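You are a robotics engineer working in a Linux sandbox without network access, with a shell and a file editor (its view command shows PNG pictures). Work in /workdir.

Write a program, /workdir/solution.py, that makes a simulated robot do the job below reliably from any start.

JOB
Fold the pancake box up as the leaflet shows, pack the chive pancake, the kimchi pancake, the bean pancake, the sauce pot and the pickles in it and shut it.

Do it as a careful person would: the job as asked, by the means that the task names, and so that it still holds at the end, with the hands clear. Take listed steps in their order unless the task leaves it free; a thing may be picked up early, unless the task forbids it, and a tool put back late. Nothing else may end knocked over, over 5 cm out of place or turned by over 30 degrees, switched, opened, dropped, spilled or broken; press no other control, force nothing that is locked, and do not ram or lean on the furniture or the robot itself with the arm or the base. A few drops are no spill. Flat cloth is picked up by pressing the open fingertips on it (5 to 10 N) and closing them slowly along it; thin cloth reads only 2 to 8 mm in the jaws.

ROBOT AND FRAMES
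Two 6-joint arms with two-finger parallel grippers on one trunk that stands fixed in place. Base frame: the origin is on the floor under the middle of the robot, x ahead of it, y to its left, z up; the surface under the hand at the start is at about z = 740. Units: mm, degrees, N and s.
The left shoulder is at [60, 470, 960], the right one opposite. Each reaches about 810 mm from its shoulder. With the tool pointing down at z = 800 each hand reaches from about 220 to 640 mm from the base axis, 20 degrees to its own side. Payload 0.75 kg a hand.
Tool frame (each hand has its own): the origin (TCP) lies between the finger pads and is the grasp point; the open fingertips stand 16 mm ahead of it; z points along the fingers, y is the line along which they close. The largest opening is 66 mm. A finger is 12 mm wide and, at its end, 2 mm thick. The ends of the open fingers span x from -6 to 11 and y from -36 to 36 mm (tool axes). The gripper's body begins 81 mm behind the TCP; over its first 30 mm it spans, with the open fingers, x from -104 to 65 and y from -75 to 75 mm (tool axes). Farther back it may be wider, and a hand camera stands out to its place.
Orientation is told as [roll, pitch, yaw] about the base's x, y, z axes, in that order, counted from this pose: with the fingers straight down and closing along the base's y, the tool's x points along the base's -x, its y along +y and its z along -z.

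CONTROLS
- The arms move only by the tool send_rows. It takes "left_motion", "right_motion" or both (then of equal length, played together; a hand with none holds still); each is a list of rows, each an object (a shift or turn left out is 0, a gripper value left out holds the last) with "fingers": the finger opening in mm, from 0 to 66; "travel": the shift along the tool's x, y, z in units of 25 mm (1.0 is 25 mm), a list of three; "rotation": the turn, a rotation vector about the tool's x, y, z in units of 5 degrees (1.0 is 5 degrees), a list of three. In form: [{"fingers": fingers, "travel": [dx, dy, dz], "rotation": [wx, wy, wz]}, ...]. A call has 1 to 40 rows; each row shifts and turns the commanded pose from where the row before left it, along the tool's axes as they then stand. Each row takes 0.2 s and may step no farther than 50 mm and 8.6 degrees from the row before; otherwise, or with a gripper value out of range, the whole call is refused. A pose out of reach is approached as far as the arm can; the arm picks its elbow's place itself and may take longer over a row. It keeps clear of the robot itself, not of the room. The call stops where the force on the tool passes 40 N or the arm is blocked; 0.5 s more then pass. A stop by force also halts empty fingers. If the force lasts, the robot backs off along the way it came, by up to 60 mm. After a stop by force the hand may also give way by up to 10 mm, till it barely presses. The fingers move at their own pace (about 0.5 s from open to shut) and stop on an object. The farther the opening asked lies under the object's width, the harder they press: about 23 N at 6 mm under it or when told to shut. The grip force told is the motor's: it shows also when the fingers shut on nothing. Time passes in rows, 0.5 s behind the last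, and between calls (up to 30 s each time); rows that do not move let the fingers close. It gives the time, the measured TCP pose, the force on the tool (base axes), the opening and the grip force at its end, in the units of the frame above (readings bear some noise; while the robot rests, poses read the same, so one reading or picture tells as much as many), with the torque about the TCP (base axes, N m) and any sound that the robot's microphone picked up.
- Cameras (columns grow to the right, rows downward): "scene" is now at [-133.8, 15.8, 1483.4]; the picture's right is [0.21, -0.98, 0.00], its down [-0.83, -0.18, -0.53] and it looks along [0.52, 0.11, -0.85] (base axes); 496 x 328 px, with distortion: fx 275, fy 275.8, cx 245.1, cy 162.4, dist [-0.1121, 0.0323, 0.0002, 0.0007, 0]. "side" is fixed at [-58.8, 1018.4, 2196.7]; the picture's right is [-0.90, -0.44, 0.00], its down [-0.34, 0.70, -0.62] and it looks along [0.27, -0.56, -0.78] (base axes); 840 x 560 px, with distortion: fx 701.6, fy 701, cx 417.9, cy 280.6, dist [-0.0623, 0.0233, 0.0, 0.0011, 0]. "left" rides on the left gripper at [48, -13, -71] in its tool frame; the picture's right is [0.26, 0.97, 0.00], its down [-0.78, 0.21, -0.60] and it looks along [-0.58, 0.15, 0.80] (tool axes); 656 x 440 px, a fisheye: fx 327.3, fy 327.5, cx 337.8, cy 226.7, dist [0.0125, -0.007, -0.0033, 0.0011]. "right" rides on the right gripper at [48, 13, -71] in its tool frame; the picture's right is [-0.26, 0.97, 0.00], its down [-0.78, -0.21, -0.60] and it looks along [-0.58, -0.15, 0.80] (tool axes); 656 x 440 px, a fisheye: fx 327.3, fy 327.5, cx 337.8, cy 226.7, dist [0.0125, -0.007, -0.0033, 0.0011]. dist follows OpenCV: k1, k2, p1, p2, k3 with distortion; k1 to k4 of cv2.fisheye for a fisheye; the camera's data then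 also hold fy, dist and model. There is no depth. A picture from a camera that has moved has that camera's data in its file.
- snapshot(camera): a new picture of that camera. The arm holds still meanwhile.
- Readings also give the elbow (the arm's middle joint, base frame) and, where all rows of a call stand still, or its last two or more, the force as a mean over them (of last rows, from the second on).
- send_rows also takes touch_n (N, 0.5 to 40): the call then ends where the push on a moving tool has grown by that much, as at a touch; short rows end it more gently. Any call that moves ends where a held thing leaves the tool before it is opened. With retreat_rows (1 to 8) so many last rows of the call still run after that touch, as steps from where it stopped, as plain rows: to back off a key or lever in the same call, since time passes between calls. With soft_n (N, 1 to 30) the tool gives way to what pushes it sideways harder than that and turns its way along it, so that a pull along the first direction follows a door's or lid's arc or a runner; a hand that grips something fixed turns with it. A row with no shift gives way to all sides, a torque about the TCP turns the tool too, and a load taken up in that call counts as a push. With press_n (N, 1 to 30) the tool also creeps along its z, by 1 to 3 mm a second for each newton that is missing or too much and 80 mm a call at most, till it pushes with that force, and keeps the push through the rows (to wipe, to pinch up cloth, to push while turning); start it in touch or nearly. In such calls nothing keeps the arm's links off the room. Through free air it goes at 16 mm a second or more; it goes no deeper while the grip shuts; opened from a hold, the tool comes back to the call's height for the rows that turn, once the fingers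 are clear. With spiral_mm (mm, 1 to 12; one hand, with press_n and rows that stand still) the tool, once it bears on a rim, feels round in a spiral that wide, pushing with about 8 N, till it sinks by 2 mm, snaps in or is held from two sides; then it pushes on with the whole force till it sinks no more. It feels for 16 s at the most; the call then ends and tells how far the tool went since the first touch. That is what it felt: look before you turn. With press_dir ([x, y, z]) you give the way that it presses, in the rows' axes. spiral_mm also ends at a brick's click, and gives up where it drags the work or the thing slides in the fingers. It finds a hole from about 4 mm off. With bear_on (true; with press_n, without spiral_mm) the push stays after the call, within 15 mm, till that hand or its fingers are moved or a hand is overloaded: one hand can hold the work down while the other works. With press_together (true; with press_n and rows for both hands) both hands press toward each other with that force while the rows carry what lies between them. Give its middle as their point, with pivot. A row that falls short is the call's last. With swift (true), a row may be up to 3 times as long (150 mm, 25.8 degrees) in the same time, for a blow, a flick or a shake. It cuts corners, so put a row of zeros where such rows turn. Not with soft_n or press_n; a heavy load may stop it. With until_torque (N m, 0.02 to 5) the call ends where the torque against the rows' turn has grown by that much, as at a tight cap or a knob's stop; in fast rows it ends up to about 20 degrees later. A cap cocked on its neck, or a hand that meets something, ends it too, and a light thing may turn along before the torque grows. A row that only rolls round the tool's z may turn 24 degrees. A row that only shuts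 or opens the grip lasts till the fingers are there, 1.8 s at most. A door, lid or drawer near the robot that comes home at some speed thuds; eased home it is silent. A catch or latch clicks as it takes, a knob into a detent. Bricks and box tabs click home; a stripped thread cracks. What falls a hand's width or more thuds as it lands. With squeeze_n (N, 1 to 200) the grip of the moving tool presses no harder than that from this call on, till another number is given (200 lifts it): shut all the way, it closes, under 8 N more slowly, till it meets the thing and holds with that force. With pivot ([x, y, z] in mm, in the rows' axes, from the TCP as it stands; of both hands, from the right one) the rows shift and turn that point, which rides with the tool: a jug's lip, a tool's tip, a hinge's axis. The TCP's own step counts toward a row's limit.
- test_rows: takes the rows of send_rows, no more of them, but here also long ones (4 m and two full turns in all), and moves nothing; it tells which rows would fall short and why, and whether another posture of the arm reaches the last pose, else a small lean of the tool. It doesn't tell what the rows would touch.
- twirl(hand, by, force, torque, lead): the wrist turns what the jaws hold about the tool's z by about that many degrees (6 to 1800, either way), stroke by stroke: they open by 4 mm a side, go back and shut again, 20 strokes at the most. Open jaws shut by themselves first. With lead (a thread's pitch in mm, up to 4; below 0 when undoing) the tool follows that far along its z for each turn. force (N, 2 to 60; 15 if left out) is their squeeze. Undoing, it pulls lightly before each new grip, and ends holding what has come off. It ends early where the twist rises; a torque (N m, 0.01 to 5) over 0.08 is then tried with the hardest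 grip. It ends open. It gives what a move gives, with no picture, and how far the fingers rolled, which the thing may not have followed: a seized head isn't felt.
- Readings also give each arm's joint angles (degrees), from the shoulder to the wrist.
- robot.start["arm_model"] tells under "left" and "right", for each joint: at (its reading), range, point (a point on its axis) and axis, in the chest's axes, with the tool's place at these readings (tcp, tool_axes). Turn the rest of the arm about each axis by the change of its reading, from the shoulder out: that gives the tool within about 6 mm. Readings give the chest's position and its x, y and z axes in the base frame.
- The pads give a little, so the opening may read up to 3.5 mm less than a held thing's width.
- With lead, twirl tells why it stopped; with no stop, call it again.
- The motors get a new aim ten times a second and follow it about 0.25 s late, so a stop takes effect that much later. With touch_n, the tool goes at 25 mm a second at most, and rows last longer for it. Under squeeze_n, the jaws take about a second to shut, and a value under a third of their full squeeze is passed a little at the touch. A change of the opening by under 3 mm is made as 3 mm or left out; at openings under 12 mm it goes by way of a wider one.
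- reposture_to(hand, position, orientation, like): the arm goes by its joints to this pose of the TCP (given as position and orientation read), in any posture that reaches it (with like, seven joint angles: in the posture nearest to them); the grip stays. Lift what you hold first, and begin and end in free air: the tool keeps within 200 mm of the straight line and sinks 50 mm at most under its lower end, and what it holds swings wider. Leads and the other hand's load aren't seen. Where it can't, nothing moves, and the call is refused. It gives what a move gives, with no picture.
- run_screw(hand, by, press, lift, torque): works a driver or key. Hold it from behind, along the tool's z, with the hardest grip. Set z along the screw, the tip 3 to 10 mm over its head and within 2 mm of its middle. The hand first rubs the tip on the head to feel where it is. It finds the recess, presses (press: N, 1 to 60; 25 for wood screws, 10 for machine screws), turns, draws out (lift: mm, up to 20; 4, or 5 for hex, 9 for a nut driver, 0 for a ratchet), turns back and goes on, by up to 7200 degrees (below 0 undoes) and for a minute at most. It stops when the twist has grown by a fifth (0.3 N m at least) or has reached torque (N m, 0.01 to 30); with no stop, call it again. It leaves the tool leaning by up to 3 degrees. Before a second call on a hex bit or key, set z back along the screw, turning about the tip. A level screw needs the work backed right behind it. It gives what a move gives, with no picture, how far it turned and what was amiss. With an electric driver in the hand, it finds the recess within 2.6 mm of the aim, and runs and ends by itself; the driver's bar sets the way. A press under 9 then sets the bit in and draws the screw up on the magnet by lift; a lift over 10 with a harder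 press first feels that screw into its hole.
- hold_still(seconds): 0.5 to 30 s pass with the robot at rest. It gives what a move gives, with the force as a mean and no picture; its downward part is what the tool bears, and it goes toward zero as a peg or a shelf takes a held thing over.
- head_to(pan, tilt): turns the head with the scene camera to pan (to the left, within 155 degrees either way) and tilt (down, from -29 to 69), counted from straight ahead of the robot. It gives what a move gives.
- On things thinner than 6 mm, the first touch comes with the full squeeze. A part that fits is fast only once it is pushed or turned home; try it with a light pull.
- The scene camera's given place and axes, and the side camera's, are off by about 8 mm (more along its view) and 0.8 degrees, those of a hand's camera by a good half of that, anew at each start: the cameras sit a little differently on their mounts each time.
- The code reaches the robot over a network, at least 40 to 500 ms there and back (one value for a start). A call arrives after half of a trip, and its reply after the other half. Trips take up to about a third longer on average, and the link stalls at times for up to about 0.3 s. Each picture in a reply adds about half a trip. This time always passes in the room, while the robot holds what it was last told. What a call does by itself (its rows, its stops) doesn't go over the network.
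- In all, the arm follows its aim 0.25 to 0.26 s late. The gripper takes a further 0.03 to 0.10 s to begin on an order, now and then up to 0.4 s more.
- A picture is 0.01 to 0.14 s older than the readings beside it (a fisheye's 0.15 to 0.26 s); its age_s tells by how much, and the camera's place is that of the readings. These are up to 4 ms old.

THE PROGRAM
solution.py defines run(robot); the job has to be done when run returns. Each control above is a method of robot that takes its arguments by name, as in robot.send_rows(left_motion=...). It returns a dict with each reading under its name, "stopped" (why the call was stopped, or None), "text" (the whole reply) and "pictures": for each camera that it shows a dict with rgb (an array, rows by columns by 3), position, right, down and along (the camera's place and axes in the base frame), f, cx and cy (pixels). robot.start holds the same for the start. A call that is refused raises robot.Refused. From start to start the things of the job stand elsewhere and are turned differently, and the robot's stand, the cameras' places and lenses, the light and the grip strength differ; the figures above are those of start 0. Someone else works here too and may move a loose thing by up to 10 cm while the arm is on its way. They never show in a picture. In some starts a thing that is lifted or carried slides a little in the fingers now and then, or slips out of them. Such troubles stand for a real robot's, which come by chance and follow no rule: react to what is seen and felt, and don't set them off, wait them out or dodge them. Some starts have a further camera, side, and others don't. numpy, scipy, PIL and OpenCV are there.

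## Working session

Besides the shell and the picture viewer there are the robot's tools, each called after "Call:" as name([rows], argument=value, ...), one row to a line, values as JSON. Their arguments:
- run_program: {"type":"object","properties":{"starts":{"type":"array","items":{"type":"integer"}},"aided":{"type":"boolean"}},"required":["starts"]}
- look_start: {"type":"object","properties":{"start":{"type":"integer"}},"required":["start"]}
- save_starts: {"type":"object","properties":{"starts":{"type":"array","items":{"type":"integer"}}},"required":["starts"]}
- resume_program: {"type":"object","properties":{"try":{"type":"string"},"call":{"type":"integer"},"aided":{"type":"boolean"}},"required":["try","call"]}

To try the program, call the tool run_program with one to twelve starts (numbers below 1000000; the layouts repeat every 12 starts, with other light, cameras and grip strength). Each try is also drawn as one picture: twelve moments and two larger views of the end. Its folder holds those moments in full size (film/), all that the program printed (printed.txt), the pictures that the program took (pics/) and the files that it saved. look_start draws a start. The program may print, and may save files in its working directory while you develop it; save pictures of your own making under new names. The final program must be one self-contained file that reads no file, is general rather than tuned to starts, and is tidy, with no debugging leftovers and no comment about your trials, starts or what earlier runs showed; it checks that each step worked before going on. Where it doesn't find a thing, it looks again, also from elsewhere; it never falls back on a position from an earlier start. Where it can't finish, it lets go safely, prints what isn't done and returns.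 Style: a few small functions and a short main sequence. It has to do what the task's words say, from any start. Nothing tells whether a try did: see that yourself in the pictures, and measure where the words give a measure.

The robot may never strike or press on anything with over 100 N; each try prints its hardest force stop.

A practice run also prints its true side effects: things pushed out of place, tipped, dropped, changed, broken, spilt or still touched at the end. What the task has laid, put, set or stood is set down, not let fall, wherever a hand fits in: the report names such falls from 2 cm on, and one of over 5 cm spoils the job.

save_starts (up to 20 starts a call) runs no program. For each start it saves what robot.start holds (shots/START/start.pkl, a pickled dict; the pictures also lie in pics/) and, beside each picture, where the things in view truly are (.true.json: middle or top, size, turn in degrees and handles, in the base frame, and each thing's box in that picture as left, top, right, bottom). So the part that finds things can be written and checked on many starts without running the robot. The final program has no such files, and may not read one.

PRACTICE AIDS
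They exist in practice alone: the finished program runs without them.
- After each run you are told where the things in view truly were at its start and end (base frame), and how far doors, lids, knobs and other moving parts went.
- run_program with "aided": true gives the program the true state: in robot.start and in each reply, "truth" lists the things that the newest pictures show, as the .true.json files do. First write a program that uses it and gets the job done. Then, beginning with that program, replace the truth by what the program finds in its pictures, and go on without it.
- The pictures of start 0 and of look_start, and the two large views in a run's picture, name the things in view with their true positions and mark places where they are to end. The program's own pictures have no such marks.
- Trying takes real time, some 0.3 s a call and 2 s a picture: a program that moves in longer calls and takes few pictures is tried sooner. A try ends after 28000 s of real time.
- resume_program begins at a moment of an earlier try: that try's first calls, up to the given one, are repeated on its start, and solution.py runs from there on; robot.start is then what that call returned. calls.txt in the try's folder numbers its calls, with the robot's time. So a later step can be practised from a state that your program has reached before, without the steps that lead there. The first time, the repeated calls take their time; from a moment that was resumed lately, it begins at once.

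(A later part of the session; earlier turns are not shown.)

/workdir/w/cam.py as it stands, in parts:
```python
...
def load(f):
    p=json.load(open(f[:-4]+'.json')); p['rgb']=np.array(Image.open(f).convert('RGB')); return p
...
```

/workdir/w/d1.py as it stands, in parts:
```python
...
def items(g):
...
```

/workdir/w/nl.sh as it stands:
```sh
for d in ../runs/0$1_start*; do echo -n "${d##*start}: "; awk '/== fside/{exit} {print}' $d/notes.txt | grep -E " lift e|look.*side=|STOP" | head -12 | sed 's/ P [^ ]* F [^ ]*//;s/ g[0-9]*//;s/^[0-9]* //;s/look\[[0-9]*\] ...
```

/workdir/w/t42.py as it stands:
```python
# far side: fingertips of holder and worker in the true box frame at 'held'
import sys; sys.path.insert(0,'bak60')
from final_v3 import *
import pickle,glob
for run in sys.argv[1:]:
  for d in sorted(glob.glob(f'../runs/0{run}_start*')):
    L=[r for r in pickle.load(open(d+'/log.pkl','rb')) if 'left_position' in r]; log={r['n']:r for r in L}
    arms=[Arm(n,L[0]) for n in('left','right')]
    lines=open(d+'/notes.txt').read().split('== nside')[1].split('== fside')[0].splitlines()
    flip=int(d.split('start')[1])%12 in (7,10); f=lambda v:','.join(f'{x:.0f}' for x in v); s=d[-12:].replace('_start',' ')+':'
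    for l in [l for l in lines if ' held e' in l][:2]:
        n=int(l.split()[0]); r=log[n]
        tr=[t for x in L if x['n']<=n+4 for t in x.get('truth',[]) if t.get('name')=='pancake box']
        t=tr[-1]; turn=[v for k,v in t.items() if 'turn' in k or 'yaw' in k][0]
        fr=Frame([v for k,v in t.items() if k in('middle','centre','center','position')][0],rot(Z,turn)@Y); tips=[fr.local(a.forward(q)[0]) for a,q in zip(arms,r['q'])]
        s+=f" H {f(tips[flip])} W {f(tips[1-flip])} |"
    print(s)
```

Call:
run_program(starts=[205,185,178,203,124,169], aided=true)

```text
start 205: the program ran to its end; ended at 582 s after 275 calls; force stops 1, the hardest at 40 N; side effects: jeon box is still touched; picture: runs/078_start205/film.png
truly, at the start (base frame, mm): pancake box middle [412.0, 69.0, 741.0], turned 172.0 degrees; chive pancake middle [338.0, 377.0, 748.0], turned -147.0 degrees; pancake box inside top [411.0, 67.0, 743.0], turned 172.0 degrees; kimchi pancake middle [484.0, 425.0, 748.0], turned 104.0 degrees; bean pancake middle [608.0, 409.0, 748.0], turned -103.0 degrees; sauce pot middle [339.0, -385.0, 752.0], turned 118.0 degrees; pickles middle [462.0, -364.0, 752.0], turned -18.0 degrees; pancake box inner wall middle [437.0, 242.0, 741.0], turned to 0.0 degrees (shut 90.0, open 0.0); pancake box wall top middle [433.0, 215.0, 741.0], turned to -0.0 degrees (shut 90.0, open 0.0); pancake box front wall middle [429.0, 188.0, 741.0], turned to -0.0 degrees (shut 90.0, open 0.0); pancake box right front ear middle [305.0, 208.0, 741.0], turned to -0.0 degrees (shut 90.0, open 0.0); pancake box back wall middle [394.0, -51.0, 741.0], turned to -0.0 degrees (shut 90.0, open 0.0); pancake box right back ear middle [270.0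, -32.0, 741.0], turned to 0.0 degrees (shut 90.0, open 0.0); pancake box lid middle [378.0, -165.0, 741.0], turned to 0.0 degrees (shut 90.0, open 0.0); pancake box right lid wing middle [262.0, -152.0, 741.0], turned to 0.0 degrees (shut 90.0, open 0.0); pancake box right side middle [287.0, 87.0, 741.0], turned to 0.0 degrees (shut 90.0, open 0.0)
truly, at the end (base frame, mm): pancake box middle [370.0, 3.0, 741.0], turned 178.0 degrees; chive pancake middle [338.0, 377.0, 748.0], turned -147.0 degrees; pancake box inside top [370.0, 1.0, 743.0], turned 178.0 degrees; kimchi pancake middle [484.0, 425.0, 748.0], turned 104.0 degrees; bean pancake middle [608.0, 409.0, 748.0], turned -103.0 degrees; sauce pot middle [391.0, -505.0, 752.0], turned 88.0 degrees; pickles middle [486.0, -419.0, 752.0], turned -19.0 degrees; pancake box left side middle [470.0, 0.0, 766.0], turned to 93.2 degrees (shut 90.0, open 0.0); pancake box front wall middle [373.0, 124.0, 742.0], turned to 0.0 degrees (shut 90.0, open 0.0); pancake box left front ear middle [492.0, 116.0, 766.0], turned to -38.6 degrees (shut 90.0, open 0.0); pancake box right side middle [267.0, 6.0, 766.0], turned to 85.8 degrees (shut 90.0, open 0.0); pancake box back wall middle [367.0, -118.0, 741.0], turned to 0.0 degrees (shut 90.0, open 0.0); pancake box wall top middle [374.0, 151.0, 742.0], turned to -0.0 degrees (shut 90.0, open 0.0); pancake box left back ear middle [484.0, -115.0, 766.0], turned to -37.9 degrees (shut 90.0, open 0.0); pancake box inner wall middle [375.0, 178.0, 742.0], turned to -0.0 degrees (shut 90.0, open 0.0); pancake box right back ear middle [257.0, -113.0, 765.0], turned to -13.9 degrees (shut 90.0, open 0.0)
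truly, parts that move: pancake box inner wall turns from 90 (shut) to 0 (open) degrees: 0 at the start, 0 to 0 on the way, -0 at the end; pancake box wall top turns from 90 (shut) to 0 (open) degrees: -0 at the start, -0 to -0 on the way, -0 at the end; pancake box front wall turns from 90 (shut) to 0 (open) degrees: -0 at the start, -0 to 0.2 on the way, 0 at the end; pancake box right front ear turns from 90 (shut) to 0 (open) degrees: -0 at the start, -30.4 to -0 on the way, -14 at the end; pancake box back wall turns from 90 (shut) to 0 (open) degrees: -0 at the start, -0 to -0 on the way, 0 at the end; pancake box right back ear turns from 90 (shut) to 0 (open) degrees: 0 at the start, -30.3 to 0 on the way, -13.9 at the end; pancake box lid turns from 90 (shut) to 0 (open) degrees: 0 at the start, 0 to 0 on the way, 0 at the end; pancake box right lid wing turns from 90 (shut) to 0 (open) degrees: 0 at the start, 0 to 0.1 on the way, 0.1 at the end

start 185: the program ran to its end; ended at 441 s after 203 calls; force stops 1, the hardest at 40 N; side effects: jeon box is still touched; picture: runs/078_start185/film.png
truly, at the start (base frame, mm): pancake box middle [456.0, 66.0, 741.0], turned 172.0 degrees; chive pancake middle [299.0, 294.0, 748.0], turned -92.0 degrees; pancake box inside top [456.0, 64.0, 743.0], turned 172.0 degrees; kimchi pancake middle [375.0, 423.0, 748.0], turned 53.0 degrees; bean pancake middle [636.0, 299.0, 748.0], turned -131.0 degrees; sauce pot middle [422.0, -376.0, 752.0], turned -51.0 degrees; pickles middle [496.0, -473.0, 752.0], turned -131.0 degrees; pancake box right front ear middle [350.0, 205.0, 741.0], turned to -0.0 degrees (shut 90.0, open 0.0); pancake box right side middle [332.0, 84.0, 741.0],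 turned to 0.0 degrees (shut 90.0, open 0.0); pancake box front wall middle [474.0, 185.0, 741.0], turned to -0.0 degrees (shut 90.0, open 0.0); pancake box wall top middle [478.0, 212.0, 741.0], turned to -0.0 degrees (shut 90.0, open 0.0); pancake box right back ear middle [314.0, -35.0, 741.0], turned to 0.0 degrees (shut 90.0, open 0.0); pancake box right lid wing middle [306.0, -154.0, 741.0], turned to 0.0 degrees (shut 90.0, open 0.0); pancake box inner wall middle [482.0, 239.0, 741.0], turned to 0.0 degrees (shut 90.0, open 0.0); pancake box back wall middle [438.0, -54.0, 741.0], turned to -0.0 degrees (shut 90.0, open 0.0); pancake box lid middle [421.0, -168.0, 741.0], turned to 0.0 degrees (shut 90.0, open 0.0)
truly, at the end (base frame, mm): pancake box middle [362.0, -2.0, 741.0], turned 179.0 degrees; chive pancake middle [299.0, 294.0, 748.0], turned -92.0 degrees; pancake box inside top [361.0, -4.0, 743.0], turned 179.0 degrees; kimchi pancake middle [375.0, 423.0, 748.0], turned 53.0 degrees; bean pancake middle [636.0, 299.0, 748.0], turned -131.0 degrees; sauce pot middle [386.0, -516.0, 752.0], turned -71.0 degrees; pickles middle [496.0, -473.0, 752.0], turned -131.0 degrees; pancake box left side middle [461.0, -5.0, 766.0], turned to 93.6 degrees (shut 90.0, open 0.0); pancake box front wall middle [364.0, 118.0, 742.0], turned to 0.0 degrees (shut 90.0, open 0.0); pancake box left front ear middle [482.0, 111.0, 767.0], turned to -38.9 degrees (shut 90.0, open 0.0); pancake box right side middle [261.0, 0.0, 766.0], turned to 91.3 degrees (shut 90.0, open 0.0); pancake box back wall middle [359.0, -123.0, 741.0], turned to 0.0 degrees (shut 90.0, open 0.0); pancake box wall top middle [365.0, 146.0, 742.0], turned to -0.0 degrees (shut 90.0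, open 0.0); pancake box left back ear middle [475.0, -120.0, 766.0], turned to -36.0 degrees (shut 90.0, open 0.0); pancake box inner wall middle [365.0, 173.0, 742.0], turned to -0.0 degrees (shut 90.0, open 0.0); pancake box right back ear middle [243.0, -116.0, 766.0], turned to -32.8 degrees (shut 90.0, open 0.0)
truly, parts that move: pancake box right front ear turns from 90 (shut) to 0 (open) degrees: -0 at the start, -61.7 to -0 on the way, -32.7 at the end; pancake box right side turns from 90 (shut) to 0 (open) degrees: 0 at the start, 0 to 155.6 on the way, 91.3 at the end; pancake box front wall turns from 90 (shut) to 0 (open) degrees: -0 at the start, -0 to -0 on the way, 0 at the end; pancake box wall top turns from 90 (shut) to 0 (open) degrees: -0 at the start, -0 to -0 on the way, -0 at the end; pancake box right back ear turns from 90 (shut) to 0 (open) degrees: 0 at the start, -61.6 to 0 on the way, -32.8 at the end; pancake box right lid wing turns from 90 (shut) to 0 (open) degrees: 0 at the start, 0 to 0.1 on the way, 0.1 at the end; pancake box inner wall turns from 90 (shut) to 0 (open) degrees: 0 at the start, 0 to 0 on the way, -0 at the end; pancake box back wall turns from 90 (shut) to 0 (open) degrees: -0 at the start, -0 to -0 on the way, 0 at the end

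start 178: the program ran to its end; ended at 426 s after 195 calls; force stops 0; side effects: jeon box is still touched; picture: runs/078_start178/film.png
truly, at the start (base frame, mm): pancake box middle [453.0, -8.0, 741.0], turned 16.0 degrees; chive pancake middle [312.0, 405.0, 748.0], turned -102.0 degrees; pancake box inside top [452.0, -6.0, 743.0], turned 16.0 degrees; kimchi pancake middle [444.0, 514.0, 748.0], turned 45.0 degrees; bean pancake middle [661.0, 292.0, 748.0], turned -160.0 degrees; sauce pot middle [323.0, -331.0, 752.0], turned 71.0 degrees; pickles middle [537.0, -418.0, 752.0], turned 75.0 degrees; pancake box lid middle [389.0, 220.0, 741.0], turned to 0.0 degrees (shut 90.0, open 0.0); pancake box left lid wing middle [276.0, 191.0, 741.0], turned to 0.0 degrees (shut 90.0, open 0.0); pancake box left side middle [332.0, -42.0, 741.0], turned to 0.0 degrees (shut 90.0, open 0.0); pancake box lid flap middle [359.0, 327.0, 741.0], turned to 0.0 degrees (shut 90.0, open 0.0); pancake box left front ear middle [365.0, -160.0, 741.0], turned to -0.0 degrees (shut 90.0, open 0.0); pancake box back wall middle [420.0, 108.0, 741.0], turned to -0.0 degrees (shut 90.0, open 0.0); pancake box right lid wing middle [499.0, 254.0, 741.0], turned to 0.0 degrees (shut 90.0, open 0.0); pancake box left back ear middle [299.0, 74.0, 741.0], turned to 0.0 degrees (shut 90.0, open 0.0); pancake box front wall middle [485.0, -124.0, 741.0], turned to -0.0 degrees (shut 90.0, open 0.0)
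truly, at the end (base frame, mm): pancake box middle [360.0, -3.0, 741.0], turned 4.0 degrees; chive pancake middle [332.0, 585.0, 748.0], turned 20.0 degrees; pancake box inside top [359.0, -1.0, 743.0], turned 4.0 degrees; kimchi pancake middle [461.0, 533.0, 748.0], turned 10.0 degrees; bean pancake middle [661.0, 292.0, 748.0], turned -160.0 degrees; sauce pot middle [323.0, -331.0, 752.0], turned 71.0 degrees; pickles middle [537.0, -418.0, 752.0], turned 75.0 degrees; pancake box right side middle [462.0, 5.0, 766.0], turned to 86.9 degrees (shut 90.0, open 0.0); pancake box front wall middle [368.0, -123.0, 742.0], turned to 0.0 degrees (shut 90.0, open 0.0); pancake box right front ear middle [478.0, -116.0, 765.0], turned to -12.9 degrees (shut 90.0, open 0.0); pancake box back wall middle [351.0, 117.0, 742.0], turned to 0.0 degrees (shut 90.0, open 0.0); pancake box left side middle [259.0, -10.0, 766.0], turned to 90.9 degrees (shut 90.0, open 0.0); pancake box wall top middle [370.0, -151.0, 742.0], turned to -0.0 degrees (shut 90.0, open 0.0); pancake box right back ear middle [459.0, 124.0, 765.0], turned to -12.9 degrees (shut 90.0, open 0.0); pancake box inner wall middle [372.0, -178.0, 742.0], turned to -0.0 degrees (shut 90.0, open 0.0); pancake box left back ear middle [236.0, 104.0, 766.0], turned to -32.0 degrees (shut 90.0, open 0.0)
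truly, parts that move: pancake box lid turns from 90 (shut) to 0 (open) degrees: 0 at the start, 0 to 0 on the way, 0 at the end; pancake box left lid wing turns from 90 (shut) to 0 (open) degrees: 0 at the start, 0 to 0.1 on the way, 0.1 at the end; pancake box left side turns from 90 (shut) to 0 (open) degrees: 0 at the start, 0 to 155.3 on the way, 90.9 at the end; pancake box lid flap turns from 90 (shut) to 0 (open) degrees: 0 at the start, 0 to 0 on the way, 0 at the end; pancake box left front ear turns from 90 (shut) to 0 (open) degrees: -0 at the start, -60.7 to -0 on the way, -32 at the end; pancake box back wall turns from 90 (shut) to 0 (open) degrees: -0 at the start, -0 to -0 on the way, 0 at the end; pancake box right lid wing turns from 90 (shut) to 0 (open) degrees: 0 at the start, 0 to 0.1 on the way, 0.1 at the end; pancake box left back ear turns from 90 (shut) to 0 (open) degrees: 0 at the start, -60.6 to 0 on the way, -32 at the end

start 203: the program ran to its end; ended at 503 s after 221 calls; force stops 1, the hardest at 40 N; side effects: jeon box is still touched; picture: runs/078_start203/film.png
truly, at the start (base frame, mm): pancake box middle [420.0, 123.0, 741.0], turned 157.0 degrees; chive pancake middle [607.0, 339.0, 748.0], turned -64.0 degrees; pancake box inside top [419.0, 121.0, 743.0], turned 157.0 degrees; kimchi pancake middle [329.0, 409.0, 748.0], turned 156.0 degrees; bean pancake middle [408.0, 524.0, 748.0], turned 130.0 degrees; sauce pot middle [317.0, -290.0, 752.0], turned -12.0 degrees; pickles middle [447.0, -356.0, 752.0], turned -110.0 degrees; pancake box inner wall middle [487.0, 284.0, 741.0], turned to 0.0 degrees (shut 90.0, open 0.0); pancake box wall top middle [477.0, 260.0, 741.0], turned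 to -0.0 degrees (shut 90.0, open 0.0); pancake box front wall middle [466.0, 234.0, 741.0], turned to -0.0 degrees (shut 90.0, open 0.0); pancake box right front ear middle [351.0, 284.0, 741.0], turned to -0.0 degrees (shut 90.0, open 0.0); pancake box left front ear middle [583.0, 188.0, 741.0], turned to -0.0 degrees (shut 90.0, open 0.0); pancake box right side middle [304.0, 171.0, 741.0], turned to 0.0 degrees (shut 90.0, open 0.0); pancake box right lid wing middle [221.0, -54.0, 741.0], turned to 0.0 degrees (shut 90.0, open 0.0); pancake box lid middle [329.0, -95.0, 741.0], turned to 0.0 degrees (shut 90.0, open 0.0); pancake box right back ear middle [258.0, 60.0, 741.0], turned to 0.0 degrees (shut 90.0, open 0.0)
truly, at the end (base frame, mm): pancake box middle [356.0, 4.0, 741.0], turned 178.0 degrees; chive pancake middle [607.0, 339.0, 748.0], turned -64.0 degrees; pancake box inside top [356.0, 3.0, 743.0], turned 178.0 degrees; kimchi pancake middle [329.0, 409.0, 748.0], turned 156.0 degrees; bean pancake middle [408.0, 524.0, 748.0], turned 130.0 degrees; sauce pot middle [476.0, -437.0, 752.0], turned -43.0 degrees; pickles middle [557.0, -419.0, 752.0], turned -120.0 degrees; pancake box left side middle [456.0, 0.0, 766.0], turned to 93.2 degrees (shut 90.0, open 0.0); pancake box front wall middle [360.0, 125.0, 742.0], turned to 0.1 degrees (shut 90.0, open 0.0); pancake box left front ear middle [478.0, 116.0, 766.0], turned to -37.2 degrees (shut 90.0, open 0.0); pancake box back wall middle [351.0, -116.0, 741.0], turned to 0.0 degrees (shut 90.0, open 0.0); pancake box right side middle [255.0, 8.0, 766.0], turned to 90.9 degrees (shut 90.0, open 0.0); pancake box wall top middle [361.0, 152.0, 742.0], turned to -0.0 degrees (shut 90.0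, open 0.0); pancake box left back ear middle [467.0, -115.0, 766.0], turned to -35.2 degrees (shut 90.0, open 0.0); pancake box inner wall middle [363.0, 179.0, 742.0], turned to -0.0 degrees (shut 90.0, open 0.0); pancake box right back ear middle [235.0, -107.0, 766.0], turned to -33.3 degrees (shut 90.0, open 0.0)
truly, parts that move: pancake box inner wall turns from 90 (shut) to 0 (open) degrees: 0 at the start, 0 to 0 on the way, -0 at the end; pancake box wall top turns from 90 (shut) to 0 (open) degrees: -0 at the start, -0 to -0 on the way, -0 at the end; pancake box front wall turns from 90 (shut) to 0 (open) degrees: -0 at the start, -0 to 0.1 on the way, 0.1 at the end; pancake box right front ear turns from 90 (shut) to 0 (open) degrees: -0 at the start, -63.4 to -0 on the way, -33.3 at the end; pancake box left front ear turns from 90 (shut) to 0 (open) degrees: -0 at the start, -68.7 to -0 on the way, -37.2 at the end; pancake box right side turns from 90 (shut) to 0 (open) degrees: 0 at the start, 0 to 156.1 on the way, 90.9 at the end; pancake box right lid wing turns from 90 (shut) to 0 (open) degrees: 0 at the start, 0 to 0.1 on the way, 0.1 at the end; pancake box lid turns from 90 (shut) to 0 (open) degrees: 0 at the start, 0 to 0 on the way, 0 at the end

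start 124: the program ran to its end; ended at 397 s after 181 calls; force stops 0; side effects: jeon box is still touched; picture: runs/078_start124/film.png
truly, at the start (base frame, mm): pancake box middle [432.0, 58.0, 741.0], turned 158.0 degrees; chive pancake middle [303.0, 392.0, 748.0], turned -132.0 degrees; pancake box inside top [432.0, 57.0, 743.0], turned 158.0 degrees; kimchi pancake middle [638.0, 428.0, 748.0], turned 130.0 degrees; bean pancake middle [585.0, 309.0, 748.0], turned 130.0 degrees; sauce pot middle [565.0, -389.0, 752.0], turned -25.0 degrees; pickles middle [435.0, -371.0, 752.0], turned -60.0 degrees; pancake box right front ear middle [361.0, 219.0, 741.0], turned to -0.0 degrees (shut 90.0, open 0.0); pancake box front wall middle [477.0, 170.0, 741.0], turned to -0.0 degrees (shut 90.0, open 0.0); pancake box wall top middle [488.0, 196.0, 741.0], turned to -0.0 degrees (shut 90.0, open 0.0); pancake box inner wall middle [498.0, 221.0, 741.0], turned to 0.0 degrees (shut 90.0, open 0.0); pancake box right side middle [316.0, 105.0, 741.0], turned to 0.0 degrees (shut 90.0, open 0.0); pancake box left front ear middle [594.0, 125.0, 741.0], turned to -0.0 degrees (shut 90.0, open 0.0); pancake box right back ear middle [271.0, -7.0, 741.0], turned to 0.0 degrees (shut 90.0, open 0.0); pancake box left side middle [549.0, 11.0, 741.0], turned to 0.0 degrees (shut 90.0, open 0.0); pancake box back wall middle [388.0, -54.0, 741.0], turned to -0.0 degrees (shut 90.0, open 0.0)
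truly, at the end (base frame, mm): pancake box middle [358.0, 0.0, 741.0], turned 178.0 degrees; chive pancake middle [303.0, 392.0, 748.0], turned -132.0 degrees; pancake box inside top [358.0, -2.0, 743.0], turned 178.0 degrees; kimchi pancake middle [638.0, 428.0, 748.0], turned 130.0 degrees; bean pancake middle [585.0, 309.0, 748.0], turned 130.0 degrees; sauce pot middle [580.0, -406.0, 752.0], turned -25.0 degrees; pickles middle [478.0, -425.0, 752.0], turned -60.0 degrees; pancake box left side middle [458.0, -3.0, 766.0], turned to 93.6 degrees (shut 90.0, open 0.0); pancake box front wall middle [362.0, 121.0, 742.0], turned to 0.0 degrees (shut 90.0, open 0.0); pancake box left front ear middle [480.0, 112.0, 767.0], turned to -38.9 degrees (shut 90.0, open 0.0); pancake box back wall middle [355.0, -121.0, 742.0], turned to 0.0 degrees (shut 90.0, open 0.0); pancake box right side middle [257.0, 3.0, 766.0], turned to 91.2 degrees (shut 90.0, open 0.0); pancake box wall top middle [363.0, 148.0, 742.0], turned to -0.0 degrees (shut 90.0, open 0.0); pancake box left back ear middle [471.0, -119.0, 766.0], turned to -36.1 degrees (shut 90.0, open 0.0); pancake box inner wall middle [364.0, 175.0, 742.0], turned to -0.0 degrees (shut 90.0, open 0.0); pancake box right back ear middle [239.0, -112.0, 766.0], turned to -32.6 degrees (shut 90.0, open 0.0)
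truly, parts that move: pancake box right front ear turns from 90 (shut) to 0 (open) degrees: -0 at the start, -61.5 to -0 on the way, -32.6 at the end; pancake box front wall turns from 90 (shut) to 0 (open) degrees: -0 at the start, -0 to 0.1 on the way, 0 at the end; pancake box wall top turns from 90 (shut) to 0 (open) degrees: -0 at the start, -0 to -0 on the way, -0 at the end; pancake box inner wall turns from 90 (shut) to 0 (open) degrees: 0 at the start, 0 to 0 on the way, -0 at the end; pancake box right side turns from 90 (shut) to 0 (open) degrees: 0 at the start, 0 to 155.5 on the way, 91.2 at the end; pancake box left front ear turns from 90 (shut) to 0 (open) degrees: -0 at the start, -70.5 to -0 on the way, -38.9 at the end; pancake box right back ear turns from 90 (shut) to 0 (open) degrees: 0 at the start, -61.4 to 0 on the way, -32.6 at the end; pancake box left side turns from 90 (shut) to 0 (open) degrees: 0 at the start, 0 to 158.3 on the way, 93.6 at the end

start 169: the program ran to its end; ended at 357 s after 171 calls; force stops 0; side effects: jeon box is still touched; picture: runs/078_start169/film.png
truly, at the start (base frame, mm): pancake box middle [412.0, 68.0, 741.0], turned 172.0 degrees; chive pancake middle [338.0, 377.0, 748.0], turned -147.0 degrees; pancake box inside top [412.0, 67.0, 743.0], turned 172.0 degrees; kimchi pancake middle [484.0, 424.0, 748.0], turned 104.0 degrees; bean pancake middle [608.0, 409.0, 748.0], turned -103.0 degrees; sauce pot middle [339.0, -385.0, 752.0], turned 118.0 degrees; pickles middle [462.0, -364.0, 752.0], turned -18.0 degrees; pancake box wall top middle [433.0, 215.0, 741.0], turned to -0.0 degrees (shut 90.0, open 0.0); pancake box inner wall middle [437.0, 242.0, 741.0],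 turned to 0.0 degrees (shut 90.0, open 0.0); pancake box front wall middle [429.0, 188.0, 741.0], turned to -0.0 degrees (shut 90.0, open 0.0); pancake box right front ear middle [305.0, 208.0, 741.0], turned to -0.0 degrees (shut 90.0, open 0.0); pancake box right side middle [287.0, 87.0, 741.0], turned to 0.0 degrees (shut 90.0, open 0.0); pancake box left front ear middle [554.0, 171.0, 741.0], turned to -0.0 degrees (shut 90.0, open 0.0); pancake box right back ear middle [270.0, -32.0, 741.0], turned to 0.0 degrees (shut 90.0, open 0.0); pancake box right lid wing middle [262.0, -152.0, 741.0], turned to 0.0 degrees (shut 90.0, open 0.0); pancake box back wall middle [394.0, -51.0, 741.0], turned to -0.0 degrees (shut 90.0, open 0.0)
truly, at the end (base frame, mm): pancake box middle [362.0, 7.0, 741.0], turned 179.0 degrees; chive pancake middle [338.0, 377.0, 748.0], turned -147.0 degrees; pancake box inside top [362.0, 5.0, 743.0], turned 179.0 degrees; kimchi pancake middle [484.0, 424.0, 748.0], turned 104.0 degrees; bean pancake middle [608.0, 409.0, 748.0], turned -103.0 degrees; sauce pot middle [358.0, -513.0, 752.0], turned 88.0 degrees; pickles middle [485.0, -420.0, 752.0], turned -18.0 degrees; pancake box left side middle [462.0, 5.0, 766.0], turned to 93.3 degrees (shut 90.0, open 0.0); pancake box front wall middle [364.0, 127.0, 742.0], turned to 0.0 degrees (shut 90.0, open 0.0); pancake box left front ear middle [482.0, 121.0, 767.0], turned to -38.7 degrees (shut 90.0, open 0.0); pancake box back wall middle [360.0, -114.0, 741.0], turned to 0.0 degrees (shut 90.0, open 0.0); pancake box right side middle [260.0, 8.0, 766.0], turned to 89.3 degrees (shut 90.0, open 0.0); pancake box wall top middle [364.0, 155.0, 742.0], turned to -0.0 degrees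 (shut 90.0, open 0.0); pancake box left back ear middle [476.0, -110.0, 766.0], turned to -37.5 degrees (shut 90.0, open 0.0); pancake box inner wall middle [365.0, 182.0, 742.0], turned to -0.0 degrees (shut 90.0, open 0.0); pancake box right back ear middle [246.0, -109.0, 765.0], turned to -26.3 degrees (shut 90.0, open 0.0)
truly, parts that move: pancake box wall top turns from 90 (shut) to 0 (open) degrees: -0 at the start, -0 to -0 on the way, -0 at the end; pancake box inner wall turns from 90 (shut) to 0 (open) degrees: 0 at the start, 0 to 0 on the way, -0 at the end; pancake box front wall turns from 90 (shut) to 0 (open) degrees: -0 at the start, -0 to 0.1 on the way, 0 at the end; pancake box right front ear turns from 90 (shut) to 0 (open) degrees: -0 at the start, -51.4 to -0 on the way, -26.3 at the end; pancake box right side turns from 90 (shut) to 0 (open) degrees: 0 at the start, 0 to 152.5 on the way, 89.3 at the end; pancake box left front ear turns from 90 (shut) to 0 (open) degrees: -0 at the start, -71.3 to -0 on the way, -38.7 at the end; pancake box right back ear turns from 90 (shut) to 0 (open) degrees: 0 at the start, -51.4 to 0 on the way, -26.3 at the end; pancake box right lid wing turns from 90 (shut) to 0 (open) degrees: 0 at the start, 0 to 0.1 on the way, 0.1 at the end
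```

```bash
cd /workdir/w && cp bak60/final_v3.py ../solution.py; sh nl.sh 78 | cut -c1-260; OMP_NUM_THREADS=1 python3 t42.py 78;  OMP_NUM_THREADS=1 python3 t41.py 78 | sed 's/|.*//'
```

```text
124: lift e -2,-2,1| near=92/92|lift e 0,3,0| far=94/94|
169: lift e -1,1,-4| near=91/90|lift e -1,3,0 box -3,1,1,0| far=94/93|
178: lift e 3,-1,2 box 2,-2,-1,0| near=10/14| near=92/91|lift e -49,-21,-13 box 2,-2,1,0| far=7/7|lift e -28,-7,-15| far=17/28 box -3,1,-1,0| far=88/87|
185:  STOP 104 | near=-2|lift e -5,-1,-8| near=93/92|lift e 2,4,1| far=94/94|
203: lift e -2,-1,-1| near=92/92| STOP 170 | far=3|lift e -30,-7,-14 box -3,0,1,0| far=18/28 box -2,2,0,0| far=94/93 box 1,2,-1,0|
205: lift e -4,1,-8| near=88/87| STOP 156 | far=1|lift e -50,-19,-16 box -5,-4,3,0| far=2/0|lift e -46,-19,-17 box -4,-6,3,0| far=3/2|lift e -8,6,-11 box -11,-6,5,0| far=93/93|
078 124: H 41,-4,7 W 56,54,21 |
078 169: H 34,1,6 W 51,56,19 |
078 178: H 39,-4,5 W 60,48,23 |
078 185: H 38,-8,5 W 55,50,21 |
078 203: H 45,-2,6 W 59,57,20 |
078 205: H 32,1,6 W 53,56,18 |
078 124: in x401 q5=34 F-13,-4,27=30 
078 169: in x398 q5=31 F-18,-6,26=32 
078 178: in x396 q5=28 F-12,-2,21=24 in x401 q5=28 F-11,-3,22=25 
078 185: in x394 q5=31 F-16,-4,26=31 
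078 203: in x403 q5=33 F-17,-4,24=30 in x403 q5=33 F-16,-1,24=29 
078 205: in x406 q5=32 F-17,-4,22=29 in x405 q5=31 F-13,1,20=24 in x407 q5=31 F-15,-3,21=26 in x405 q5=31 F-12,0,21=24 
```

```bash
cd /workdir && cmp solution.py w/bak60/final_v3.py && echo same && wc solution.py && python3 -m py_compile solution.py && grep -n "open(\|np.load\|pickle\|imwrite\|truth\|DEV" solution.py | head; ls
```

```text
same
 1574  9316 70846 solution.py
652:         Food("pickles", 51, 51, 25, ("greenish",), (34, 26))]
__pycache__
pics
runs
shots
solution.py
start0
w
```

```bash
cd /workdir/w && for f in core rig box see eyes fold pack main; do diff bak74/$f.py $f.py; done
```

```text
88c88
<     for extra in (0, 4, 7, 9, 10):
---
>     for extra in (0, 4, 7, 9, 10, 10, 10):
99c99
< def pry(rig, arm, hinge, out, length, axes, lift, push, heights):
---
> def pry(rig, arm, hinge, out, length, axes, lift, push, heights, gap=66):
103c103
<         return pose(hinge + reach * out + (z + heel(axes)) * Z, lean(out, slope) @ axes, 66, out, upward * Z - inward * out)
---
>         return pose(hinge + reach * out + (z + heel(axes)) * Z, lean(out, slope) @ axes, gap, out, upward * Z - inward * out)
144a145,150
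>     def repin():
>         """Set the holding fingers down anew if they have slid into the side's way."""
>         if rig.reached(rig.front).at @ out > 41:
>             watch(rig, rig.front)
>             pinned(rig, rig.front, pin)
> 
145a152
>         repin()
148c155,156
<             if not pry(rig, arm, 101.5 * out + 22 * Y, out, 48.2, corner_first, 8.5, 19 + extra / 4, (36,)):
---
>             gap = {"near": 66, "far": 44}[end]  # a hand that slips off the far side springs toward the other hand
>             if not pry(rig, arm, 101.5 * out + 22 * Y, out, 48.2, corner_first, 8.5, 19 + extra / 4, (36,), gap):
152a161
>             repin()
```

```bash
cd /workdir && ls runs | tail -20; for s in 185:104 203:170 205:156; do n=${s%:*}; c=${s#*:}; echo == $n; ls runs/078_start$n | head -20; grep -n "" runs/078_start$n/calls.txt | sed -n "$((c-6)),$((c+3))p" | cut -c1-260; done
```

```text
074_start210
074_start211
074_start212
074_start213
074_start214
074_start215
075_start205
076_start124
076_start169
076_start178
076_start185
076_start203
076_start205
077_start205
078_start124
078_start169
078_start178
078_start185
078_start203
078_start205
== 185
calls.txt
ck_clear.pkl
ck_fside.pkl
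ck_nside.pkl
ck_start.pkl
film
film.png
log.pkl
looks.pkl
notes.txt
pics
printed.txt
solution.py
views.pkl
98:98 183.5 s snapshot
99:99 188.9 s send_rows
100:100 190.8 s send_rows
101:101 191.9 s send_rows
102:102 193.0 s send_rows
103:103 196.7 s send_rows
104:104 199.0 s send_rows
105:105 200.5 s send_rows
106:106 202.6 s send_rows
107:107 204.1 s send_rows
== 203
calls.txt
ck_clear.pkl
ck_fside.pkl
ck_nside.pkl
ck_start.pkl
film
film.png
log.pkl
looks.pkl
notes.txt
pics
printed.txt
solution.py
views.pkl
164:164 363.6 s send_rows
165:165 365.6 s send_rows
166:166 366.9 s send_rows
167:167 368.1 s send_rows
168:168 369.3 s send_rows
169:169 373.5 s send_rows
170:170 376.9 s send_rows
171:171 378.5 s send_rows
172:172 380.8 s send_rows
173:173 382.7 s send_rows
== 205
calls.txt
ck_clear.pkl
ck_fside.pkl
ck_nside.pkl
ck_start.pkl
film
film.png
log.pkl
looks.pkl
notes.txt
pics
printed.txt
solution.py
views.pkl
150:150 291.3 s send_rows
151:151 293.1 s send_rows
152:152 294.1 s send_rows
153:153 295.1 s send_rows
154:154 296.1 s send_rows
155:155 299.5 s send_rows
156:156 302.0 s send_rows
157:157 303.4 s send_rows
158:158 305.4 s send_rows
159:159 306.8 s send_rows
```

```bash
cd /workdir/w && sed -n 1,190p fold.py
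```

```text
# ---------------------------------------------------------------- holding and moving the box

def heel(axes):
    """How far a slanted fingertip's lower corner lies under its middle."""
    return 5 * abs(axes[2, 0])


def hold(rig, arm, x, y, tilt, z=4, force=18):
    """Pin the box to the table with shut fingertips."""
    axes = rig.tilted(arm, *tilt)
    spot = pose([x, y, z + heel(axes)], axes)
    rig.approach(arm, spot.moved(10 * Z))
    rig.go(arm, spot, spot.pushing(-force * Z), step=5)


def work(rig, arm, *poses, step=3, wait=1):
    """Move one hand while the other, which holds the box, leans against its push."""
    holder, plan = rig.other(arm), rig.line(arm, poses, step)
    shoves = [push * [1, 1, 0] for _, _, push in plan]
    against = [(holder.aim, holder.gap, holder.push * Z - shove + capped(0.4 * shove, 3.7)) for shove in shoves]
    rig.play({arm: plan, holder: against}, wait)


def insist(rig, arm, most, seconds):
    """Push harder, up to `most` newtons, till the fingers are where they should be; then let the crease set."""
    for _ in range(4):
        aim = rig.aimed(arm)
        way = unit(aim.push)
        lag = (aim.at - rig.reached(arm).at) @ way
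        give = unit(arm.push) @ arm.compliance() @ unit(arm.push)
        if lag < 1 or aim.push @ way > most - 0.05:
            break
        work(rig, arm, aim.pushing(aim.push + min(lag / give, most / 4, most - aim.push @ way) * way))
    rig.call("hold_still", seconds=seconds)


def on_the_way(frame, x, share):
    """The box's frame when it has made this share of the way to lie square, x in front of the robot."""
    return frame.moved(share * np.array([x - frame.origin[0], -frame.origin[1], -atan(*frame.axes[1::-1, 0])]))


def place(rig, x):
    """Drag the box, under a fingertip of each hand, till it lies square, x in front of the robot."""
    spots = {rig.front: pose([0, -45, 3.5], rig.tilted(rig.front, -8, 15, 0)),
             rig.back: pose([20, 270, 3], rig.tilted(rig.back, 0, 0, 0))}
    for _ in range(8):
        start, goal = rig.frame, on_the_way(rig.frame, x, 1)
        shift, turn = np.linalg.norm(goal.origin - start.origin), acos(start.axes[0, 0])
        rig.say(f'place {shift:.0f} {turn:.1f}')  #DEV
        if shift < 9 and turn < 2:
            return
        if turn > 45:
            break
        rig.travel({arm: spot.above(15) for arm, spot in spots.items()})
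        rig.play({arm: rig.line(arm, [spot, spot.pushing(-13 * Z)], 4) for arm, spot in spots.items()})
        plans = {arm: [] for arm in spots}
        for share in np.linspace(0, 1, int(shift / 6 + turn) + 3):
            rig.frame = on_the_way(start, x, share)
            for arm, spot in spots.items():
                friction = 6.5 * unit(goal.world(spot.at) - start.world(spot.at))
                plans[arm].append((arm.inverse(*rig.frame.world_pose(spot), arm.aim), 0, friction - 13 * Z))
        rig.play(plans, 3)
        rig.say('drag', rig.back); rig.say('drag', rig.front)  #DEV
        watch(rig, *rig.arms)
        look(rig)
    raise Trouble("the box does not slide to where both hands reach it")


# ---------------------------------------------------------------- folding

def pinned(rig, holder, pin):
    """Have a hand pin the box, and see that the box has not moved before it got there."""
    tries = 0
    while not holder.push.any():
        if (tries := tries + 1) > 4:
            raise Trouble("the box cannot be held down")
        pin(rig)
        meant = rig.aimed(holder).at
        look(rig)
        if np.linalg.norm(rig.aimed(holder).at - meant) > 5:
            watch(rig, holder)


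def crease(rig, arm, name, least, pin, bend):
    """Pin the box and bend a crease, a little farther each time, till it stays at `least` degrees or more."""
    for extra in (0, 4, 7, 9, 10, 10, 10):
        with rig.trying():
            pinned(rig, rig.other(arm), pin)
            bend(extra)
        watch(rig, *[hand for hand in rig.arms if hand is arm or not hand.push.any()])
        look(rig, name)
        if rig.angles[name] >= least - extra / 3:
            return
    raise Trouble(f"the box's {name} does not stay folded")


def pry(rig, arm, hinge, out, length, axes, lift, push, heights, gap=66):
    """Press an open finger on a flat panel's edge and lift it by friction, so that a fingertip then fits under it.
    Tells whether the finger stayed on the panel."""
    def finger(reach, z, slope, inward=0, upward=0):
        return pose(hinge + reach * out + (z + heel(axes)) * Z, lean(out, slope) @ axes, gap, out, upward * Z - inward * out)
    r = length - 1
    rig.approach(arm, finger(r + 7, 10, 10))
    for top in heights:
        work(rig, arm, finger(r + 6, 0, 10, 0, -3), finger(r, 0, 10, 0.4 * push, -3), finger(r, 0, 12, push, -2), step=2)
        rig.say('in', arm)  #DEV
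        work(rig, arm, *[finger(r * cos(a), r * sin(a), 12 + a / 3, push, lift * min(a / 18, 1) - push * sin(a))
                         for a in np.linspace(0, top, 7)[1:]], step=5, wait=3)
        rig.say('lift', arm)  #DEV
        stayed = (rig.aimed(arm).at - rig.reached(arm).at) @ out < 2 * push
        work(rig, arm, finger(r * cos(0.7 * top), r * sin(0.7 * top), 12 + top / 4.5, 0.6 * push),
             *[finger(reach, r * sin(top / 3), 12 + top / 4.5) for reach in (r, r + 7)], step=5)
    return stayed


def on_edge(hinge, out, length, axes, angle, force, hug):
    """An open finger under a panel's edge at this angle, pushing it on with `force` and toward its crease with `hug`."""
    along, onward = cos(angle) * out + sin(angle) * Z, cos(angle) * Z - sin(angle) * out
    edge, steep = hinge + 1.5 * Z + length * along - 1.5 * onward, max(angle, 62)
    tip = edge - min(np.interp(angle, [25, 70], [8, 13]), edge[2]) * (cos(steep) * out + sin(steep) * Z)
    return pose(tip + heel(axes) * Z, axes, np.interp(angle, [20, 90], [60, 30]), out,
                force * onward - np.interp(angle, [30, 70], [min(hug, 3 * force), 0]) * along)


ENDS = {"far": 1, "near": -1}
SIDE_TILTS = {"near": ((0, 20, 90), (0, 36, 65)), "far": ((0, 38, 90), (0, 36, 105))}


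def on_side(rig, end, angle, force):
    out = ENDS[end] * X
    axes = lean(out, np.interp(angle, [50, 110], [22, 8])) @ rig.tilted(rig.back, *SIDE_TILTS[end][0])
    return on_edge(101.5 * out + 50 * Y, out, 48.2, axes, angle, force, 6)


def fold_side(rig, end):
    """Raise a side and bend it far over, so that it springs back to upright."""
    arm, name, out = rig.back, end + " side", ENDS[end] * X

    def pin(_):
        place(rig, {"near": 460, "far": 362}[end])
        hold(rig, rig.front, 35 * ENDS[end], -4, SIDE_TILTS[end][1], force=20)

    def repin():
        """Set the holding fingers down anew if they have slid into the side's way."""
        if rig.reached(rig.front).at @ out > 41:
            watch(rig, rig.front)
            pinned(rig, rig.front, pin)

    def bend(extra):
        repin()
        if rig.angles.get(name, 0) < 48:
            corner_first = rot(Z, 8 * ENDS[end]) @ rig.tilted(arm, *SIDE_TILTS[end][0])
            gap = {"near": 66, "far": 44}[end]  # a hand that slips off the far side springs toward the other hand
            if not pry(rig, arm, 101.5 * out + 22 * Y, out, 48.2, corner_first, 8.5, 19 + extra / 4, (36,), gap):
                return
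            rig.angles[name] = 11
            watch(rig, arm)
            look(rig)
            repin()
        first, most = max(8, rig.angles[name] - 15), 153 + extra * (rig.angles[name] > 60)
        under = on_side(rig, end, first, 0)
        rig.approach(arm, under.moved(8 * out + 8 * Z))
        work(rig, arm, under.moved(8 * out).pushing(-Z), under.pushing(-Z),
             *[on_side(rig, end, a, np.interp(a, [first - 4, first + 25, 135, 150], [0, 6.5, 6.5, 9]))
               for a in np.linspace(first + 2, most, 15)], step=6)
        rig.say('arc', arm)  #DEV
        if rig.reached(arm).at[2] > rig.aimed(arm).at[2] - 8:
            insist(rig, arm, 15 + extra / 2, 5)
            rig.say('held', arm)  #DEV
            rig.angles.update({name: 88, end + " front ear": -22, end + " back ear": -22})
        work(rig, arm, *[on_side(rig, end, a, max(0, a - 88) / 8.6) for a in range(140, 69, -10)], step=6)
    watch(rig, *rig.arms)
    crease(rig, arm, name, 86, pin, bend)


EAR_TILTS = {"far": ((7, 28, 71), (-12, 20, 90)), "near": ((27, 15, 35), (15, 27, 98))}


def propping(rig, holder, end, gap):
    """One fingertip on the floor of the box and, when wide open, the other finger's back against a side's upper edge."""
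    out, axes = ENDS[end] * X, rig.tilted(holder, *EAR_TILTS[end][1])
    foot, across = np.array([0, 52 * rig.side(holder) - 6, 4 + heel(axes)]), axes[:, 1] * np.sign(axes[:, 1] @ out)
    tip, back = foot + 68 * across, 0.41 * across - axes[:, 2]
    touch = tip + back * (49.7 - tip[2]) / back[2]
    return pose(foot + (103.5 - touch @ out) * out, axes, gap, -out)


def on_ear(rig, arm, end, angle, force):
```

```bash
cd /workdir && python3 - <<'E'
import pickle,numpy as np
np.set_printoptions(precision=1,suppress=True)
for n,c in ((185,104),(203,170),(205,156)):
    L=pickle.load(open(f'runs/078_start{n}/log.pkl','rb'))
    print(n,type(L),len(L),type(L[0]))
    for i in range(c-4,c+1):
        e=L[i]
        if isinstance(e,dict):
            print(i,{k:(v if not isinstance(v,str) else v[:160]) for k,v in e.items() if k in('stopped','left_force','right_force','t')})
        else:
            print(i,str(e)[:600])
E
sed -n 1,60p w/t41.py
```

```text
185 <class 'list'> 204 <class 'dict'>
100 {'stopped': None, 't': 190.8, 'left_force': [1.3, -1.9, 24.8], 'right_force': [-0.6, 0.0, 3.6]}
101 {'stopped': None, 't': 191.9, 'left_force': [1.3, -1.3, 24.9], 'right_force': [4.5, 8.2, -4.1]}
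102 {'stopped': None, 't': 193.0, 'left_force': [1.6, -0.9, 25.3], 'right_force': [4.0, 6.4, -4.8]}
103 {'stopped': None, 't': 196.7, 'left_force': [10.8, 0.2, 24.8], 'right_force': [-13.1, 3.0, 1.2]}
104 {'stopped': 'stopped in row 8 (left hand): the force on the tool passed its limit at 40 N (the readings are from after the stop); the commanded pose is now the measured one', 't': 199.0, 'left_force': [-2.5, 2.8, 1.4], 'right_force': [-2.5, -6.5, 2.3]}
203 <class 'list'> 222 <class 'dict'>
166 {'stopped': None, 't': 366.9, 'left_force': [-3.5, 3.9, 26.3], 'right_force': [-9.4, -6.1, 2.1]}
167 {'stopped': None, 't': 368.1, 'left_force': [-3.5, 3.0, 26.3], 'right_force': [8.5, 7.0, -5.3]}
168 {'stopped': None, 't': 369.3, 'left_force': [-5.1, 3.5, 26.8], 'right_force': [11.2, 9.2, -5.4]}
169 {'stopped': None, 't': 373.5, 'left_force': [-16.7, 3.8, 24.1], 'right_force': [12.1, -2.7, 7.6]}
170 {'stopped': 'stopped in row 13 (left hand): the force on the tool passed its limit at 40 N (the readings are from after the stop) (hand on the other arm); the commanded pose', 't': 376.9, 'left_force': [-1.7, 2.3, 0.9], 'right_force': [7.1, 5.7, -1.7]}
205 <class 'list'> 276 <class 'dict'>
152 {'stopped': None, 't': 294.1, 'left_force': [-5.1, 4.5, 27.5], 'right_force': [9.3, 5.9, -4.0]}
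153 {'stopped': None, 't': 295.1, 'left_force': [-4.9, 5.0, 27.3], 'right_force': [6.0, 4.6, -5.0]}
154 {'stopped': None, 't': 296.1, 'left_force': [-4.4, 4.3, 27.1], 'right_force': [1.4, 1.0, -3.8]}
155 {'stopped': None, 't': 299.5, 'left_force': [-17.2, 4.4, 22.5], 'right_force': [12.1, -2.9, 6.1]}
156 {'stopped': 'stopped in row 10 (left hand): the force on the tool passed its limit at 40 N (the readings are from after the stop) (hand on the other arm); the commanded pose', 't': 302.0, 'left_force': [-2.8, 3.0, -0.8], 'right_force': [5.9, 2.0, 0.9]}
# far side: holder's force readings in the pry, hands' relative place and forces at arc/held
import sys; sys.path.insert(0,'bak60')
from final_v3 import *
import pickle,glob
for run in sys.argv[1:]:
  for d in sorted(glob.glob(f'../runs/0{run}_start*')):
    log={r['n']:r for r in pickle.load(open(d+'/log.pkl','rb')) if 'left_position' in r}
    lines=open(d+'/notes.txt').read().split('== nside')[1].split('== fside')[0].splitlines()
    flip=int(d.split('start')[1])%12 in (7,10); H,W=('right','left') if flip else ('left','right'); m=np.array([1,1 if flip else -1,1])
    def tip(r,a): return np.array(r[a+'_position'])+Rotation.from_euler('xyz',r[a+'_orientation'],degrees=True).as_matrix()@DOWN@TIP
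    f=lambda v:','.join(f'{x:.0f}' for x in v)
    s=d[-12:].replace('_start',' ')+':'; k=0
    for l in lines:
        w=l.split()
        if len(w)>2 and w[1] in('in','lift','arc','held') and w[2]=='e' and k<8:
            r=log[int(w[0])]; k+=1
            if w[1]=='in': s+=f" in x{tip(r,H)[0]:.0f} q5={r[H+'_joint angles'][5]:.0f} F{f(m*r[H+'_force'])}={np.linalg.norm(r[H+'_force']):.0f}"
            if w[1]=='arc': s+=f" | arc F{f(m*r[H+'_force'])}"
            if w[1]=='held': s+=f" held d{f(m*(tip(r,W)-tip(r,H)))} F{f(m*r[H+'_force'])}"
    print(s)
```

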